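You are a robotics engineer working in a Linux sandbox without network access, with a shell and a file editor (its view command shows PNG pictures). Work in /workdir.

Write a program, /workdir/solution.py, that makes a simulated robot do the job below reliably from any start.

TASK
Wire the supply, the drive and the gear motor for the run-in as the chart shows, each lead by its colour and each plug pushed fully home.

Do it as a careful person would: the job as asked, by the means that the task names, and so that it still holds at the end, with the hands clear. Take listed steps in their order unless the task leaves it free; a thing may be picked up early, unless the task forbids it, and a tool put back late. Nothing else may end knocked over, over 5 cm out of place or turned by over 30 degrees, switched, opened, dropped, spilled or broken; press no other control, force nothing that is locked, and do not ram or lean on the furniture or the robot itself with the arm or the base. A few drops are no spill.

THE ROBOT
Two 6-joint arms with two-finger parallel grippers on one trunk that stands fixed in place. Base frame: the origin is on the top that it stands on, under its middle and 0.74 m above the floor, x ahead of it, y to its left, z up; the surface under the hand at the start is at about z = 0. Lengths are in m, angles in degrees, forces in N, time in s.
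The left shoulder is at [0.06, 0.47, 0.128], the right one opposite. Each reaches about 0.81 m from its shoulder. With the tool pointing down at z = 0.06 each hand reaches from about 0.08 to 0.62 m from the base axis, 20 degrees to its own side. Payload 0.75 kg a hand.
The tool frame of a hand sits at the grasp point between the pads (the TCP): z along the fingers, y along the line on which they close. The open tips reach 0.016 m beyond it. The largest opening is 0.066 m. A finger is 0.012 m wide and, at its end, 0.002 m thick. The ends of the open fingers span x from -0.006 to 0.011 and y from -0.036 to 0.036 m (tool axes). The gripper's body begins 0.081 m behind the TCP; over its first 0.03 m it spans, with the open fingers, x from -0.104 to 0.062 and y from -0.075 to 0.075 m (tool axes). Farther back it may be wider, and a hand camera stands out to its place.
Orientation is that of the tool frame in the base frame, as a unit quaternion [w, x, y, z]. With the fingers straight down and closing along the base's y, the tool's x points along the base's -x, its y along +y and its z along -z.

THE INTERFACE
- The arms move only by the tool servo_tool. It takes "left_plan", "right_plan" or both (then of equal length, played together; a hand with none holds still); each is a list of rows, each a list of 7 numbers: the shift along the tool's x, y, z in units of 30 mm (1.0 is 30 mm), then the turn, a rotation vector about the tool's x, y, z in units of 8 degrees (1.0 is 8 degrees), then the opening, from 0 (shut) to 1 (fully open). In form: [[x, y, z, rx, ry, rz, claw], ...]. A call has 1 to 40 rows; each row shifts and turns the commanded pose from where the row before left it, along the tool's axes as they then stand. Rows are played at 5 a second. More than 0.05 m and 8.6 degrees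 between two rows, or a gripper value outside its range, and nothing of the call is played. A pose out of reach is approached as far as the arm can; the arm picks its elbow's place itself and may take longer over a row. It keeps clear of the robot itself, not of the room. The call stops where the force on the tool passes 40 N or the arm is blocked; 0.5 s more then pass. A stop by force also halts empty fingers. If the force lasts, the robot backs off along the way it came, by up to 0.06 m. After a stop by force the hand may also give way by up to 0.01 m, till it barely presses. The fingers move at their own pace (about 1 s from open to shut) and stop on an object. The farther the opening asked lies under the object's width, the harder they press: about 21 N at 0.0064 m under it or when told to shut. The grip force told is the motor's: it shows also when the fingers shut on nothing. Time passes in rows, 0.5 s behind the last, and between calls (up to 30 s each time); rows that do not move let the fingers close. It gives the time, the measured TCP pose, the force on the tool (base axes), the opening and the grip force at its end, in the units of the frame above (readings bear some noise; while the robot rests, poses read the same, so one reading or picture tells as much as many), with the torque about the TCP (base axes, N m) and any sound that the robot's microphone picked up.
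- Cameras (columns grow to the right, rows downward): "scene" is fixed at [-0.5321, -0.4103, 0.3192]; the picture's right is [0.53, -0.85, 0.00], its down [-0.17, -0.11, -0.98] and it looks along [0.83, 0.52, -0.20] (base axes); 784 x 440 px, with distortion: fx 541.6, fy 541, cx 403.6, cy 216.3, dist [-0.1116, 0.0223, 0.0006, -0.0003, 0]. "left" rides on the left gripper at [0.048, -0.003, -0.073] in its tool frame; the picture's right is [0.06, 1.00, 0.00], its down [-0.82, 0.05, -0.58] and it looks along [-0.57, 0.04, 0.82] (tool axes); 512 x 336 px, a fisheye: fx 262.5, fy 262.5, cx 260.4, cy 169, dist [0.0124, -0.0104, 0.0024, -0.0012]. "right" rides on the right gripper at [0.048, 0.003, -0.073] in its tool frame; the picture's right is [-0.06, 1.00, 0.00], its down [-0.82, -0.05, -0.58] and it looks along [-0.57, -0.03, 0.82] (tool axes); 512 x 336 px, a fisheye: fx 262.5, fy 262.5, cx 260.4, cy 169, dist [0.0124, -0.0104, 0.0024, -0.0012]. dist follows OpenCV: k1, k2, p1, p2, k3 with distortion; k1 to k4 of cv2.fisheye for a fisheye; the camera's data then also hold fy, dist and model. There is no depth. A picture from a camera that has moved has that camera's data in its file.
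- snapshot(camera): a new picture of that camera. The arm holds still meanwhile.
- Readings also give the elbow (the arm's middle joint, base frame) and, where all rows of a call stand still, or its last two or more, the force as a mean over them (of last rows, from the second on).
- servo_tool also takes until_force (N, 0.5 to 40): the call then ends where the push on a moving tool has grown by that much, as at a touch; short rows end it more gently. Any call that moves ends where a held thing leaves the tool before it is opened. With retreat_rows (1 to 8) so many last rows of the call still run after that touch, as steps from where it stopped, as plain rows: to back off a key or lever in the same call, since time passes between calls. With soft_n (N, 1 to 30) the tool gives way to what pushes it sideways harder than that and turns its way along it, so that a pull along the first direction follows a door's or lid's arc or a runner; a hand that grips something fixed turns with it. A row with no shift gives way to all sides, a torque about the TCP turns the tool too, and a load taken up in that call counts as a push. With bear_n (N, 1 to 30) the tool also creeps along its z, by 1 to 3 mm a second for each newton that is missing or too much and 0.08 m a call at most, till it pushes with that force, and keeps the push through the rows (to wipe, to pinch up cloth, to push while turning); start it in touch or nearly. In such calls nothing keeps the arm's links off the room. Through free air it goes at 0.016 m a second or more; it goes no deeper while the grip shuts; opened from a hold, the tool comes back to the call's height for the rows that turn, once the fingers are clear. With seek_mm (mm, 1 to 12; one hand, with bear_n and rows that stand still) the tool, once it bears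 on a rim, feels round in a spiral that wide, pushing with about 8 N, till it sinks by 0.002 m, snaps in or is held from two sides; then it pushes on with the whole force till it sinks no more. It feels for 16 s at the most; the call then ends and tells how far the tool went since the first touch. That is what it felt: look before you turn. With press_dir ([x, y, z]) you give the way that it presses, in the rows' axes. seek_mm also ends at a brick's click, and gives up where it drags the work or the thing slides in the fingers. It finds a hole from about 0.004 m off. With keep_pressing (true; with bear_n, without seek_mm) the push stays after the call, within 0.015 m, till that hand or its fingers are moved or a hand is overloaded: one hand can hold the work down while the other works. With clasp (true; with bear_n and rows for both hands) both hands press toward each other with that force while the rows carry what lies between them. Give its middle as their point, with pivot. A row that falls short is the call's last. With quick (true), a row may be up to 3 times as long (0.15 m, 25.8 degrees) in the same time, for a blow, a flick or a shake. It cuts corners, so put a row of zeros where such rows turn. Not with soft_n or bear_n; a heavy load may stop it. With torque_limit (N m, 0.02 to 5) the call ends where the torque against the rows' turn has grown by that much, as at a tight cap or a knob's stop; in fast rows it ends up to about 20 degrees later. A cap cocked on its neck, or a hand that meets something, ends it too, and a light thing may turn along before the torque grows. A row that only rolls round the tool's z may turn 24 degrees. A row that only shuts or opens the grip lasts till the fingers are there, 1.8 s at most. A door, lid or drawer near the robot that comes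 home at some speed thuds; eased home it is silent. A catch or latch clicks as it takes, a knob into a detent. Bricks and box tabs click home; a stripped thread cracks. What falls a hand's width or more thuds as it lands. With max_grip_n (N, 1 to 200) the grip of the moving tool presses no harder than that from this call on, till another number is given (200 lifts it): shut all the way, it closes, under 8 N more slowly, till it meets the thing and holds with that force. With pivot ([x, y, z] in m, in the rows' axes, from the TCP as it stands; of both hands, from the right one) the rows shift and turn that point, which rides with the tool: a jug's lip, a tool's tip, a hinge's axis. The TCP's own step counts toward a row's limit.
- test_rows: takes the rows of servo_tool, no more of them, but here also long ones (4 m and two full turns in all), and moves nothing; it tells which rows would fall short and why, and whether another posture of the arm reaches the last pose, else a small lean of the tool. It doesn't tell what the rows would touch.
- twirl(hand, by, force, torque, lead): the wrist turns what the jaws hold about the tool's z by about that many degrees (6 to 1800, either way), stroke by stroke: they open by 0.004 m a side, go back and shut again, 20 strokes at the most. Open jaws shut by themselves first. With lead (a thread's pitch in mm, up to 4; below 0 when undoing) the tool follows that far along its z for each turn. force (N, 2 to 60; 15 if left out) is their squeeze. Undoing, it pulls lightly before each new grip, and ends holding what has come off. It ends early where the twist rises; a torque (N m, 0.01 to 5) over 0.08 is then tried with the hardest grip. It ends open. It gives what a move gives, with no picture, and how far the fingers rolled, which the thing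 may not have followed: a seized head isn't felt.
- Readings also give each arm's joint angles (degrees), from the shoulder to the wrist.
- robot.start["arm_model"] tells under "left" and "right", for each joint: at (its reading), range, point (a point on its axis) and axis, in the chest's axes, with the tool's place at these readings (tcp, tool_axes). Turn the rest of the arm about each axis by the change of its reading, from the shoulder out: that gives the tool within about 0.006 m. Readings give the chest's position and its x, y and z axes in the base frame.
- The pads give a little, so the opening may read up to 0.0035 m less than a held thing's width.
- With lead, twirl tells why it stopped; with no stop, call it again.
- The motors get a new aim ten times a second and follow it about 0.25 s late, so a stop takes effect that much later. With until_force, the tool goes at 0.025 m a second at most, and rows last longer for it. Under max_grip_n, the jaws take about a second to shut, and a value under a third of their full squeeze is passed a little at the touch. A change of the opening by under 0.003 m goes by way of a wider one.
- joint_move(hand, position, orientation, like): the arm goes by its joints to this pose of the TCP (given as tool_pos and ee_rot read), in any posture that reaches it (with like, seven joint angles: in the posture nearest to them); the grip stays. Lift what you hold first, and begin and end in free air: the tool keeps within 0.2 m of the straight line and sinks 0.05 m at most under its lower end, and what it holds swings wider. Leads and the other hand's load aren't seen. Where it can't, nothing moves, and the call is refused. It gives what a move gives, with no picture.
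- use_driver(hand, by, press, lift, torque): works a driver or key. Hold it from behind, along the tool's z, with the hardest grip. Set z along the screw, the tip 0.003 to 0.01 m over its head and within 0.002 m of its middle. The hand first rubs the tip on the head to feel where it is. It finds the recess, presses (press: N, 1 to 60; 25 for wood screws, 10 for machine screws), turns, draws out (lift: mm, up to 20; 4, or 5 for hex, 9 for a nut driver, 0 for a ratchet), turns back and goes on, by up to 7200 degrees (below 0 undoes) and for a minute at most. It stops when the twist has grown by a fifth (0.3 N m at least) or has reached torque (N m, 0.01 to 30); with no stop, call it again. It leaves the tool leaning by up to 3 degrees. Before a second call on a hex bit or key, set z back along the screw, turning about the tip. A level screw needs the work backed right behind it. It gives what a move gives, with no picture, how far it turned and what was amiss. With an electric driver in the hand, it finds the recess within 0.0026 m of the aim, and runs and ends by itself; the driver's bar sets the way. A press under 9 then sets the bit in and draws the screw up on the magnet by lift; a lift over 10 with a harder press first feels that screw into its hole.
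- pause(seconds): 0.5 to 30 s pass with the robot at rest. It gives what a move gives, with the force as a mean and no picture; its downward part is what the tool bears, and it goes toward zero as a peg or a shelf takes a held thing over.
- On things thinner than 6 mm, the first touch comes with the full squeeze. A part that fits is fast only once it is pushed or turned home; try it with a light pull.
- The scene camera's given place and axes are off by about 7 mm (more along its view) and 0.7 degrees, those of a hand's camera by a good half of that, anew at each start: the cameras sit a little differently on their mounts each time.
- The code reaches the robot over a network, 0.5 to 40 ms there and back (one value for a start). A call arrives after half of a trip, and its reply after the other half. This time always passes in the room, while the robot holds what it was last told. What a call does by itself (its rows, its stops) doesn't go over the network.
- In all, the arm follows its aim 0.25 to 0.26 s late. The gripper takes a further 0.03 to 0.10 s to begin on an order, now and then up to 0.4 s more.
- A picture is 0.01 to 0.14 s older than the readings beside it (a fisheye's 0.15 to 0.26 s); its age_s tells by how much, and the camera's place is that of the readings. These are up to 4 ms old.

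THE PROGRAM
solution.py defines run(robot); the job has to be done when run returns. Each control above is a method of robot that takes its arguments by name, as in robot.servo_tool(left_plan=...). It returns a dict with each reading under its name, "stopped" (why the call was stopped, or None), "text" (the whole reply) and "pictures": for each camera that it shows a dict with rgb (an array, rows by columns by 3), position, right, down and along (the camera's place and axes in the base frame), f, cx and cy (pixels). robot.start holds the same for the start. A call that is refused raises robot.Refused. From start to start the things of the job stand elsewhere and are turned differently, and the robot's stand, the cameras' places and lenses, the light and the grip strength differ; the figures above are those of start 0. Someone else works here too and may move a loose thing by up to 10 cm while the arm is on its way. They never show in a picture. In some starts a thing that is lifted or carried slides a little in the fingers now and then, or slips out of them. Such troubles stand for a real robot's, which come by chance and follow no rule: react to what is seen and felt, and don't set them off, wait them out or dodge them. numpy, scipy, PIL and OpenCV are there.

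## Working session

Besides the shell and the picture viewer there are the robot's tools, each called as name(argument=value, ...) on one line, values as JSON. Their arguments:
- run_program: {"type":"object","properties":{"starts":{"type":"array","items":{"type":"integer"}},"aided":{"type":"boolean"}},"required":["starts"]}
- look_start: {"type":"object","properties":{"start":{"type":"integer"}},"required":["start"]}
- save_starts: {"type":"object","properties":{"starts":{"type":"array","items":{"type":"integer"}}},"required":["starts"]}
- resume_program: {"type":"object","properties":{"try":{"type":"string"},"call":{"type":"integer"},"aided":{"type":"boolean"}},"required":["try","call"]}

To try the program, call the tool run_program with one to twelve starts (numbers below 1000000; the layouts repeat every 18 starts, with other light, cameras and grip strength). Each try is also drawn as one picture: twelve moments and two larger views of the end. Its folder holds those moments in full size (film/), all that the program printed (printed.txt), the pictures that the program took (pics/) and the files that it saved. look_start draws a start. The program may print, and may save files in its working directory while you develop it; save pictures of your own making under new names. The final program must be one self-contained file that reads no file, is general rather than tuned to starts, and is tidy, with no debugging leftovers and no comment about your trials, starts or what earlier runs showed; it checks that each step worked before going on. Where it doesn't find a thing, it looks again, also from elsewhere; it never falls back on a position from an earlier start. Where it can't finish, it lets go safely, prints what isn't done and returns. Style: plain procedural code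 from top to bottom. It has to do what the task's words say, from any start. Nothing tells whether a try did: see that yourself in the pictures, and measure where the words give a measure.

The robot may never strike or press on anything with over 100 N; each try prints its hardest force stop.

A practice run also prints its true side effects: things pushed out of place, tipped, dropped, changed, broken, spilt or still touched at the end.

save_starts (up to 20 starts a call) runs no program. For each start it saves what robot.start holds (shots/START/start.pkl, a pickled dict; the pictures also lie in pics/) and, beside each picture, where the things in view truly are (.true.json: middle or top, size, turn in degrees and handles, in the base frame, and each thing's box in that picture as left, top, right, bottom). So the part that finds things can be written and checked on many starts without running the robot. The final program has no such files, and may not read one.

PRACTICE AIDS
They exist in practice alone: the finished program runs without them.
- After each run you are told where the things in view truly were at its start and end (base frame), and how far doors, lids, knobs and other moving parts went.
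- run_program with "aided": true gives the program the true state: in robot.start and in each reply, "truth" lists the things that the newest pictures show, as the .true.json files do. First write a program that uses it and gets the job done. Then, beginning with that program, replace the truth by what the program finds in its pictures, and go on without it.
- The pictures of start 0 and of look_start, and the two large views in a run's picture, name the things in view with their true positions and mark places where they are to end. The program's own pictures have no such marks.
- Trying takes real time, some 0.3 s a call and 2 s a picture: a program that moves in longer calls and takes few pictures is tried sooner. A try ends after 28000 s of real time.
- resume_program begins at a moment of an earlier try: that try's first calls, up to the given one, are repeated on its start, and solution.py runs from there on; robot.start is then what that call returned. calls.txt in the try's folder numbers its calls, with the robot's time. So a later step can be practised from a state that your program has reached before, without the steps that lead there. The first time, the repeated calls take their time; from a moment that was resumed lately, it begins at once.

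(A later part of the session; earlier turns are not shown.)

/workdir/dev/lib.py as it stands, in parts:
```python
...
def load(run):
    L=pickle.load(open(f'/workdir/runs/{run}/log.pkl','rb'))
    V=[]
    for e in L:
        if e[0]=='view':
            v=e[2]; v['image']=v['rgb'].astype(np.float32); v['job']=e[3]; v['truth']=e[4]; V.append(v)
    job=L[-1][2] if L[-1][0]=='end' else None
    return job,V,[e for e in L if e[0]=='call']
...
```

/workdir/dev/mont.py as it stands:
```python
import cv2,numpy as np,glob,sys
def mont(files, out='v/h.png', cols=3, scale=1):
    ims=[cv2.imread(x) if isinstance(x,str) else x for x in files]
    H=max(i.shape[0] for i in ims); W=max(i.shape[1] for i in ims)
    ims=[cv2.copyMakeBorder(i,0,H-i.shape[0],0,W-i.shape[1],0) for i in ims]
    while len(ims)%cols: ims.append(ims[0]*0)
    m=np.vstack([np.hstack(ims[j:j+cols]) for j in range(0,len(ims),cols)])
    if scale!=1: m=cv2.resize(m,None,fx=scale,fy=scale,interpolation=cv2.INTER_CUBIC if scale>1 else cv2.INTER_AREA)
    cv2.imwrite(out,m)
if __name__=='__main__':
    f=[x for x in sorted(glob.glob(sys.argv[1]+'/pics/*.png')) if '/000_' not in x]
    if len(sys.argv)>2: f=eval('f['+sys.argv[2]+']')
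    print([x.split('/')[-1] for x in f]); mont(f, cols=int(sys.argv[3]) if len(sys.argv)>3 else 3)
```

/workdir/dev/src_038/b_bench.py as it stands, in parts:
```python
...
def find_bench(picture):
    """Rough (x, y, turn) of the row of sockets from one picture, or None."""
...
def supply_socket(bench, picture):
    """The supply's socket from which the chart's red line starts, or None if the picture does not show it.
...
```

View /workdir/runs/038_start23/pics/000_scene.png

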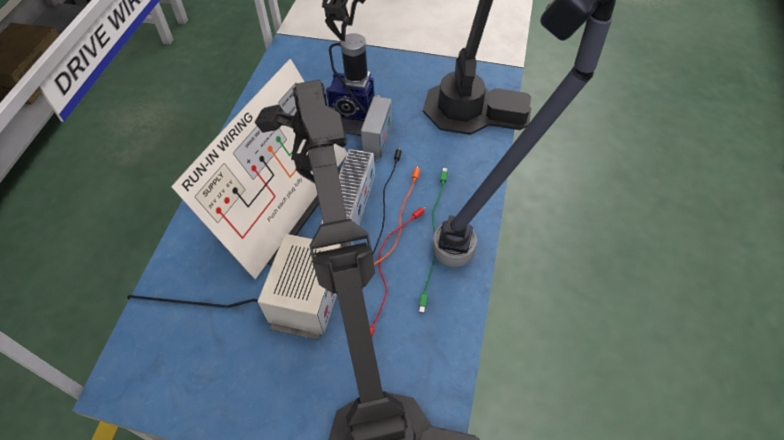

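```bash
cd /workdir; cat src/a_base.py; cat src/g_start.py
```

```text
"""Wire the supply, the drive and the gear motor with the four coloured leads.

Lengths are in metres and angles in degrees.  The bench frame has its origin on the bench under the middle of the
drive's face, x into the faces, y to the left along them and z up.  A pose is a pair (position, rotation matrix).
"""
import functools
import itertools

import cv2
import numpy as np
from scipy import ndimage
from scipy.spatial.transform import Rotation

HANDS = ("left", "right")
SIDE = {"left": 1.0, "right": -1.0}
COLOURS = ("red", "black", "orange", "green")

# The three faces stand in one plane; each socket is a coloured disc at this place along it.
SOCKETS = {
    "24 V": ("red", 0.299), "12 V": ("red", 0.249), "0 V": ("black", 0.199),
    "+": ("red", 0.081), "-": ("black", 0.029), "MOTOR": ("orange", -0.027), "ENCODER": ("green", -0.083),
    "motor POWER": ("orange", -0.211), "motor ENCODER": ("green", -0.269),
}
SOCKET_HEIGHT = 0.048
DISC_RADIUS = 0.0135

# The arm: shoulder, elbow offset, link lengths and joint ranges.
SHOULDER = np.array([0.06, 0.47, 0.1283])
ELBOW = np.array([0.05956, 0.0, 0.3])
FOREARM = 0.3
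HAND_LENGTH = 0.2
JOINT_LOW = np.array([-172.0, -100.0, 20.0, -120.0, 12.0, -172.5])
JOINT_HIGH = np.array([172.0, 67.0, 174.0, 120.0, 122.0, 172.5])
FULL_OPENING = 0.066
TIP_REACH = 0.016


# ---------------------------------------------------------------- geometry

def unit(v):
    v = np.asarray(v, float)
    return v / (np.linalg.norm(v, axis=-1, keepdims=True) + 1e-12)


def wrap(angle):
    return (angle + 180.0) % 360.0 - 180.0


def ramp(value, zero, one):
    return np.clip((value - zero) / (one - zero), 0.0, 1.0)


def rot_x(angle):
    c, s = np.cos(np.radians(angle)), np.sin(np.radians(angle))
    return np.array([[1, 0, 0], [0, c, -s], [0, s, c]])


def rot_y(angle):
    c, s = np.cos(np.radians(angle)), np.sin(np.radians(angle))
    return np.array([[c, 0, s], [0, 1, 0], [-s, 0, c]])


def rot_z(angle):
    c, s = np.cos(np.radians(angle)), np.sin(np.radians(angle))
    return np.array([[c, -s, 0], [s, c, 0], [0, 0, 1]])


def turn(vector):
    return cv2.Rodrigues(np.radians(np.asarray(vector, float)))[0]


def turn_of(matrix):
    return Rotation.from_matrix(matrix).as_rotvec(degrees=True)


def rolled(pose, angle):
    return pose[0], pose[1] @ rot_x(angle)


def compose(outer, inner):
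    return outer[0] + outer[1] @ inner[0], outer[1] @ inner[1]


def moved(pose, shift):
    return pose[0] + shift, pose[1]


def invert(pose):
    return -pose[1].T @ pose[0], pose[1].T


def apply(pose, points):
    return np.asarray(points, float) @ pose[1].T + pose[0]


def tool_axes(heading, pitch=0.0, roll=0.0):
    """Fingers down with the camera looking toward the heading; pitch leans the fingertips that way."""
    return rot_z(heading) @ rot_y(-pitch) @ rot_x(roll) @ rot_y(180)


def tool_angles(axes):
    heading, pitch, roll = Rotation.from_matrix(axes @ rot_y(180)).as_euler("ZYX", degrees=True)
    return np.array([heading, -pitch, roll])


def least_squares(residual, start, centre, spread, rounds=4):
    """Robust Gauss-Newton fit of residuals (in standard deviations) with a normal prior on the parameters."""
    x = np.array(start, float)
    for done in range(rounds):
        error = residual(x)
        slope = np.array([(residual(x + step) - error) / 1e-3 for step in np.diag(spread) * 1e-3]).T
        scale = max(2.0, 2.0 * np.median(abs(error))) if len(error) else 1.0
        weighted = slope / (1.0 + (error / scale) ** 2)[:, None] if done else slope
        x -= spread * np.linalg.solve(weighted.T @ slope + np.eye(len(x)), weighted.T @ error + (x - centre) / spread)
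    return x


# ---------------------------------------------------------------- kinematics

def shoulder(hand):
    return SHOULDER * [1, SIDE[hand], 1]


def arm_chain(hand, q):
    """Elbow, wrist and tool pose at these joint angles."""
    upper = rot_z(-SIDE[hand] * q[0]) @ rot_y(q[1])
    fore = upper @ rot_y(q[2] - 90)
    axes = fore @ rot_x(-SIDE[hand] * q[3]) @ rot_y(q[4]) @ rot_x(-SIDE[hand] * q[5]) @ rot_y(90)
    elbow = shoulder(hand) + upper @ ELBOW
    wrist = elbow + FOREARM * fore[:, 0]
    return elbow, wrist, (wrist + HAND_LENGTH * axes[:, 2], axes)


def forward(hand, q):
    return arm_chain(hand, q)[2]


def inverse(hand, pose):
    """Joint angles (elbow up) for a tool pose, or None beyond the arm's length."""
    to_wrist = pose[0] - HAND_LENGTH * pose[1][:, 2] - shoulder(hand)
    out, span, upper = np.hypot(*to_wrist[:2]), np.linalg.norm(to_wrist), np.linalg.norm(ELBOW)
    if not 0.05 < span < upper + FOREARM - 1e-4:
        return None
    swing = np.degrees(np.arctan2(to_wrist[1], to_wrist[0]))
    rise = np.arctan2(to_wrist[2], out) + np.arccos((upper ** 2 + span ** 2 - FOREARM ** 2) / (2 * upper * span))
    lean = 90 - np.degrees(rise + np.arctan2(ELBOW[0], ELBOW[2]))
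    droop = np.degrees(np.arctan2(upper * np.sin(rise) - to_wrist[2], out - upper * np.cos(rise)))
    m = (rot_z(swing) @ rot_y(droop)).T @ pose[1] @ rot_y(-90)
    twist, bend, roll = np.degrees([np.arctan2(m[1, 0], -m[2, 0]), np.arccos(np.clip(m[0, 0], -1, 1)),
                                    np.arctan2(m[0, 1], m[0, 2])])
    return np.array([-SIDE[hand] * swing, lean, droop - lean + 90, -SIDE[hand] * twist, bend, -SIDE[hand] * roll])


def jacobian(hand, q):
    """Shift (m) and turn (degrees) of the tool for a degree of each joint."""
    p, axes = forward(hand, q)
    poses = [forward(hand, q + step) for step in np.eye(6) * 1e-3]
    return np.array([np.r_[a - p, turn_of(b @ axes.T)] for a, b in poses]).T / 1e-3


# ---------------------------------------------------------------- pictures

def given_camera(picture):
    u, _, vt = np.linalg.svd(np.array([picture["right"], picture["down"], picture["along"]]).T)
    return np.array(picture["position"], float), u @ vt


def lens(picture, slope):
    """Distance from the picture's middle, in focal lengths, of a ray this many radians off the axis."""
    k = picture["dist"]
    if picture["model"] == "fisheye":
        return slope * np.polyval([k[3], k[2], k[1], k[0], 1.0], slope ** 2)
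    r = np.tan(np.minimum(slope, 1.0))
    return r * np.polyval([k[4], k[1], k[0], 1.0], r ** 2)


def project(picture, points):
    """Pixels of points given in the camera's frame."""
    across = np.hypot(points[..., 0], points[..., 1]) + 1e-12
    scale = lens(picture, np.arctan2(across, points[..., 2])) / across
    return points[..., :2] * scale[..., None] * [picture["f"], picture["fy"]] + [picture["cx"], picture["cy"]]


def rays(picture, pixels):
    flat = (np.asarray(pixels, float) - [picture["cx"], picture["cy"]]) / [picture["f"], picture["fy"]]
    slopes = np.linspace(0, 1.5 if picture["model"] == "fisheye" else 1.0, 600)
    slope = np.interp(np.linalg.norm(flat, axis=-1), lens(picture, slopes), slopes)[..., None]
    return np.concatenate([unit(flat) * np.sin(slope), np.cos(slope)], axis=-1)


def on_level(picture, camera, pixels, height):
    ray = rays(picture, pixels) @ camera[1].T
    return camera[0] + ray * ((height - camera[0][2]) / np.minimum(ray[..., 2:], -1e-3))


def sample(image, pixels):
    if image.ndim == 3:
        return np.stack([sample(image[..., k], pixels) for k in range(image.shape[2])], axis=-1)
    return ndimage.map_coordinates(image, [pixels[..., 1], pixels[..., 0]], output=float, order=1, mode="nearest")


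def inside(picture, pixels, margin):
    rows, columns = picture["rgb"].shape[:2]
    return np.all((pixels >= margin) & (pixels <= [columns - 1 - margin, rows - 1 - margin]), axis=-1)


def likeness(rgb, colour):
    """How much (0 to 1) each colour value looks like the named colour."""
    r, g, b = np.moveaxis(np.asarray(rgb, np.float32), -1, 0)
    hue = (g - b) / (np.maximum(r - np.minimum(g, b), 0) + 5)
    if colour == "red":
        return ramp((r - np.maximum(g, b)) / (r + 10), 0.2, 0.42) * ramp(hue, 0.24, 0.14)
    if colour == "orange":
        return ramp((r - b) / (r + 10), 0.3, 0.5) * ramp(hue, 0.15, 0.25) * ramp(hue, 0.62, 0.52)
    if colour == "green":
        return ramp((g - r) / (g + 10), 0.22, 0.38) * ramp((g - b) / (g + 10), 0.04, 0.18)
    if colour == "blue":
        return ramp((b - r) / (b + 10), 0.17, 0.3) * ramp((b - g) / (b + 10), 0.0, 0.1)
    return ramp(np.maximum(np.maximum(r, g), b), 70, 40)


# ---------------------------------------------------------------- getting ready

def new_job(robot):
    job = {"robot": robot, "views": [], "plugged": [], "bench": None, "heard": "", "working": None, "failed": [], "steps": 0, "last roll": 0,
           "chart": dict(CHART), "map": {}, "lying": {}, "expected": {}, "setbacks": dict.fromkeys(COLOURS, 0)}
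    for colour in COLOURS:
        forget(job, colour)
    for hand in HANDS:
        job[hand] = {"errors": np.zeros(18), "lag": np.zeros((2, 6)), "claw": 1.0, "fingers": None, "unsure": True, "load": []}
    take_reading(job, robot.start)
    for hand in HANDS:
        job[hand]["mount"] = compose(invert(forward(hand, job[hand]["q"])), given_camera(robot.start["pictures"][hand]))
    return job


def assume_bench(job, place):
    job["bench"] = job["rough bench"] = place
    for hand in HANDS:
        job[hand]["footing"] = footing(hand, place, job[hand]["errors"])


def own_side(job, hand):
    """1 where the arm stands at the left end of the row of sockets, -1 at the right end."""
    return np.sign(apply(invert(bench_pose(job["bench"])), shoulder(hand))[1])


def learn_arm(job, hand):
    """Look at the sockets from several sides, to learn how the arm and its camera truly stand."""
    side, views = own_side(job, hand), []
    for x, y, z, heading, pitch in CALIBRATION_POSES:
        known = sum(len(view["discs"]) for view in views) >= 6
        margin = 0.02 if known else 0.045
        goal = nearest_posture(job, hand, (x, side * y, z), side * heading, pitch, FULL_OPENING, margin)
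        if goal is None or not go(job, hand, goal, FULL_OPENING, margin):
            continue
        view = look(job, hand)
        view.update(discs=disc_edges(view, camera_of(job, view), 16 if known else 45), survey=z > 0.12)
        views.append(view)
        job["views"].append(view)
        if len(views) > 2:
            job[hand]["fingers"] = finger_edges(job, views)
        calibrate(job)
    for view in views:
        view["open"] = finger_distance(job, view)
        view["discs"] = disc_edges(view, camera_of(job, view), 6)
    calibrate(job)
    return sum(len(view["discs"]) for view in views) >= 8


def first_pictures(job):
    """The scene camera's picture at the start, then new ones with the arms raised and swung aside."""
    yield job["robot"].start["pictures"]["scene"]
    for swing in (0, -35, 35):
        for hand in HANDS:
            take_over(job, hand)
            stops = [job[hand]["q"], *(raised_posture(hand, q, 0.34) for q in (job[hand]["q"], [swing, 0, 0, 0, 0, 0]))]
            follow(job, hand, [q for a, b in zip(stops, stops[1:]) for q in np.linspace(a, b, 8)[1:]], FULL_OPENING, rest=2)
        for camera in ("scene",) + HANDS * (job["bench"] is None):
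            yield job["robot"].snapshot(camera=camera)["pictures"][camera]


def get_ready(job):
    """Find the sockets, read the chart, learn both arms and find the leads; False if the sockets are not found."""
    for picture in first_pictures(job):
        place = find_bench(picture) if job["bench"] is None else job["bench"]
        if place is not None:
            assume_bench(job, place)
            source = supply_socket(place, picture)
            note("bench", place, "chart", source)
            if source is not None:
                job["chart"]["red"] = source, "+"
                break
    if job["bench"] is None:
        return False
    learnt = []
    for hand in HANDS:
        work_with(job, hand)
        learnt.append(learn_arm(job, hand))
    note("learnt", learnt, [sum(len(view["discs"]) for view in job["views"] if view["hand"] == hand) for hand in HANDS])
    for view in job["views"]:
        if view["survey"]:
            notice(job, view)
    return any(learnt)


CHART = {"red": ("24 V", "+"), "black": ("0 V", "-"), "orange": ("MOTOR", "motor POWER"), "green": ("ENCODER", "motor ENCODER")}
CALIBRATION_POSES = ((-0.1, 0.17, 0.19, 0, 0), (-0.1, 0.03, 0.15, 0, 8), (-0.09, 0.12, 0.1, -50, 5), (-0.06, 0.04, 0.075, 0, 15),
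                     (-0.1, 0.12, 0.1, 50, 5), (-0.075, 0.24, 0.08, 0, 22), (-0.14, 0.25, 0.2, 0, -15), (-0.12, 0.08, 0.2, 0, -20))
```

```bash
cd /workdir; cat dev/lib.py | head -60; python3 - <<'E'
from PIL import Image
import glob
d='runs/038_start23/pics/'
W=Image.new('RGB',(784+512*2,440*4))
for i,(a,b,c) in enumerate([('000','000','000'),('006','007','008'),('014','015','016'),('023','024','025')]):
    W.paste(Image.open(d+a+'_scene.png'),(0,440*i)); W.paste(Image.open(d+b+'_left.png'),(784,440*i)); W.paste(Image.open(d+c+'_right.png'),(784+512,440*i))
W.save('v/h.png')
E
cat runs/038_start23/pics/000_scene.json; cat shots/5/pics/000_scene.json
```

```text
import sys,pickle,time,glob,json
sys.path.insert(0,'/workdir/dev')
from mont import mont
exec(''.join(open(f).read() for f in sorted(glob.glob('/workdir/src/*.py'))))
note=print
np.set_printoptions(precision=3,suppress=True,linewidth=200)
def load(run):
    L=pickle.load(open(f'/workdir/runs/{run}/log.pkl','rb'))
    V=[]
    for e in L:
        if e[0]=='view':
            v=e[2]; v['image']=v['rgb'].astype(np.float32); v['job']=e[3]; v['truth']=e[4]; V.append(v)
    job=L[-1][2] if L[-1][0]=='end' else None
    return job,V,[e for e in L if e[0]=='call']
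def crop(v,c,w,h=None,size=500,gain=1.0):
    h=h or w; S=size/(2*w); o=np.array(c,float)-[w,h]
    im=cv2.warpAffine(np.clip(v['rgb'][...,::-1]*float(gain),0,255).astype(np.uint8),np.array([[S,0,-o[0]*S],[0,S,-o[1]*S]]),(size,int(size*h/w)),flags=cv2.INTER_CUBIC)
    def dots(P,col,r=1):
        for p in np.atleast_2d(P): cv2.circle(im,tuple(np.round((p-o)*S).astype(int).tolist()),r,col,-1)
    return im,dots
def label(im,t): cv2.putText(im,str(t),(5,20),0,0.6,(0,255,255),2); return im
def recal(job,V):
    """redo the start-up calibration on logged views"""
    job['bench']=job['rough bench'].copy(); job['views']=[]
    for h in HANDS: job[h]['errors']=np.zeros(18); job[h]['fingers']=None
    assume_bench(job,job['rough bench'])
    for h in HANDS:
        vs=[]
        for v in V:
            if v['hand']!=h: continue
            known=sum(len(w['discs']) for w in vs)>=6
            v['open']=finger_distance(job,v); v['discs']=disc_edges(v,camera_of(job,v),16 if known else 45); vs.append(v); job['views'].append(v)
            if 2<len(vs)<9: job[h]['fingers']=finger_edges(job,vs)
            if len(vs)<9: calibrate(job)
        for v in vs: v['open']=finger_distance(job,v); v['discs']=disc_edges(v,camera_of(job,v),6)
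        calibrate(job)
def wobbled(job,v,s=0.3):
    if not v['discs']: return np.zeros(6)
    return least_squares(lambda w: disc_misses(v,camera_of(job,dict(v,q=v['q']+w)),v['discs'])/0.4+job[v['hand']]['errors'][17]/0.4,np.zeros(6),np.zeros(6),np.full(6,s))
def aims(job0,C,hand):
    """commanded joint angles after each call, from a known command"""
    pose=forward(hand,job0[hand]['aim']); out=[]; job={h:{} for h in HANDS}
    for c in C:
        if c[2]=='servo_tool' and hand+'_plan' in c[3]:
            for r in c[3][hand+'_plan']: pose=compose(pose,(np.array(r[:3])*0.03,turn(np.array(r[3:6])*8)))
            take_reading(job,c[4]); out.append((c[1],inverse(hand,pose),job[hand]['q'].copy(),c[4]))
    return out
TOT={'red':0.054,'black':0.054,'orange':0.050,'green':0.053}
def draw_map(job,spots=False,S=1.5):
    im=np.full(MAP_GRID.shape[:2]+(3,),235.)
    BG={'red':(0,0,220),'black':(0,0,0),'orange':(0,140,255),'green':(0,160,0)}
    for c in COLOURS: a=job['map'][c][...,None]; im=im*(1-a)+a*BG[c]
    im=cv2.resize(im[::-1,::-1].astype(np.uint8),None,fx=S,fy=S); H,W=im.shape[:2]
    P=lambda p:(int(W-1-(p[1]-MAP_GRID[0,0,1])/MAP_CELL*S),int(H-1-(p[0]-MAP_GRID[0,0,0])/MAP_CELL*S))
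    for b in BOXES: cv2.rectangle(im,P(b[0]),P(b[1]),(150,150,150))
    for c in COLOURS:
        for p,s in job['lying'][c]: cv2.arrowedLine(im,P(middle_of(p)),P(apply(p,[0.02,0,0])),(255,0,255),1,tipLength=0.3); cv2.putText(im,'%s%d'%(c[0],s*100),P(apply(p,[0.02,0,0])),0,0.4,(255,0,0))
        if spots:
            for p,s in cable_spots(job,c): cv2.line(im,P(apply(p,[0,.005,0])),P(apply(p,[0,-.005,0])),(255,200,0))
    return im
{"position": [-0.0473, 0.7032, 1.1403], "right": [-0.9731, -0.2303, 0.0], "down": [-0.1885, 0.7966, -0.5743], "along": [0.1323, -0.5589, -0.8186], "f": 557.9, "cx": 403.6, "cy": 216.3, "fy": 557.3, "dist": [-0.1116, 0.0223, 0.0006, -0.0003, 0], "model": "radial", "age_s": 0.09}{"position": [-0.3405, -0.6583, 0.5075], "right": [0.8032, -0.5957, 0.0], "down": [-0.2415, -0.3256, -0.9141], "along": [0.5445, 0.7342, -0.4054], "f": 551.1, "cx": 403.6, "cy": 216.3, "fy": 550.5, "dist": [-0.1116, 0.0223, 0.0006, -0.0003, 0], "model": "radial", "age_s": 0.104}
```

save_starts(starts=[100,101,102,103,104,105,106,107,108,109,110,111,112,113,114,115,116,117,118,119])

```text
shots/100: start.pkl, pics/000_scene.true.json, pics/000_right.true.json, pics/000_left.true.json
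shots/101: start.pkl, pics/000_scene.true.json, pics/000_right.true.json, pics/000_left.true.json
shots/102: start.pkl, pics/000_scene.true.json, pics/000_right.true.json, pics/000_left.true.json
shots/103: start.pkl, pics/000_scene.true.json, pics/000_right.true.json, pics/000_left.true.json
shots/104: start.pkl, pics/000_scene.true.json, pics/000_right.true.json, pics/000_left.true.json
shots/105: start.pkl, pics/000_scene.true.json, pics/000_right.true.json, pics/000_left.true.json
shots/106: start.pkl, pics/000_scene.true.json, pics/000_right.true.json, pics/000_left.true.json
shots/107: start.pkl, pics/000_scene.true.json, pics/000_right.true.json, pics/000_left.true.json
shots/108: start.pkl, pics/000_scene.true.json, pics/000_right.true.json, pics/000_left.true.json
shots/109: start.pkl, pics/000_scene.true.json, pics/000_right.true.json, pics/000_left.true.json
shots/110: start.pkl, pics/000_scene.true.json, pics/000_right.true.json, pics/000_left.true.json
shots/111: start.pkl, pics/000_scene.true.json, pics/000_right.true.json, pics/000_left.true.json
shots/112: start.pkl, pics/000_scene.true.json, pics/000_right.true.json, pics/000_left.true.json
shots/113: start.pkl, pics/000_scene.true.json, pics/000_right.true.json, pics/000_left.true.json
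shots/114: start.pkl, pics/000_scene.true.json, pics/000_right.true.json, pics/000_left.true.json
shots/115: start.pkl, pics/000_scene.true.json, pics/000_right.true.json, pics/000_left.true.json
shots/116: start.pkl, pics/000_scene.true.json, pics/000_right.true.json, pics/000_left.true.json
shots/117: start.pkl, pics/000_scene.true.json, pics/000_right.true.json, pics/000_left.true.json
shots/118: start.pkl, pics/000_scene.true.json, pics/000_right.true.json, pics/000_left.true.json
shots/119: start.pkl, pics/000_scene.true.json, pics/000_right.true.json, pics/000_left.true.json
```

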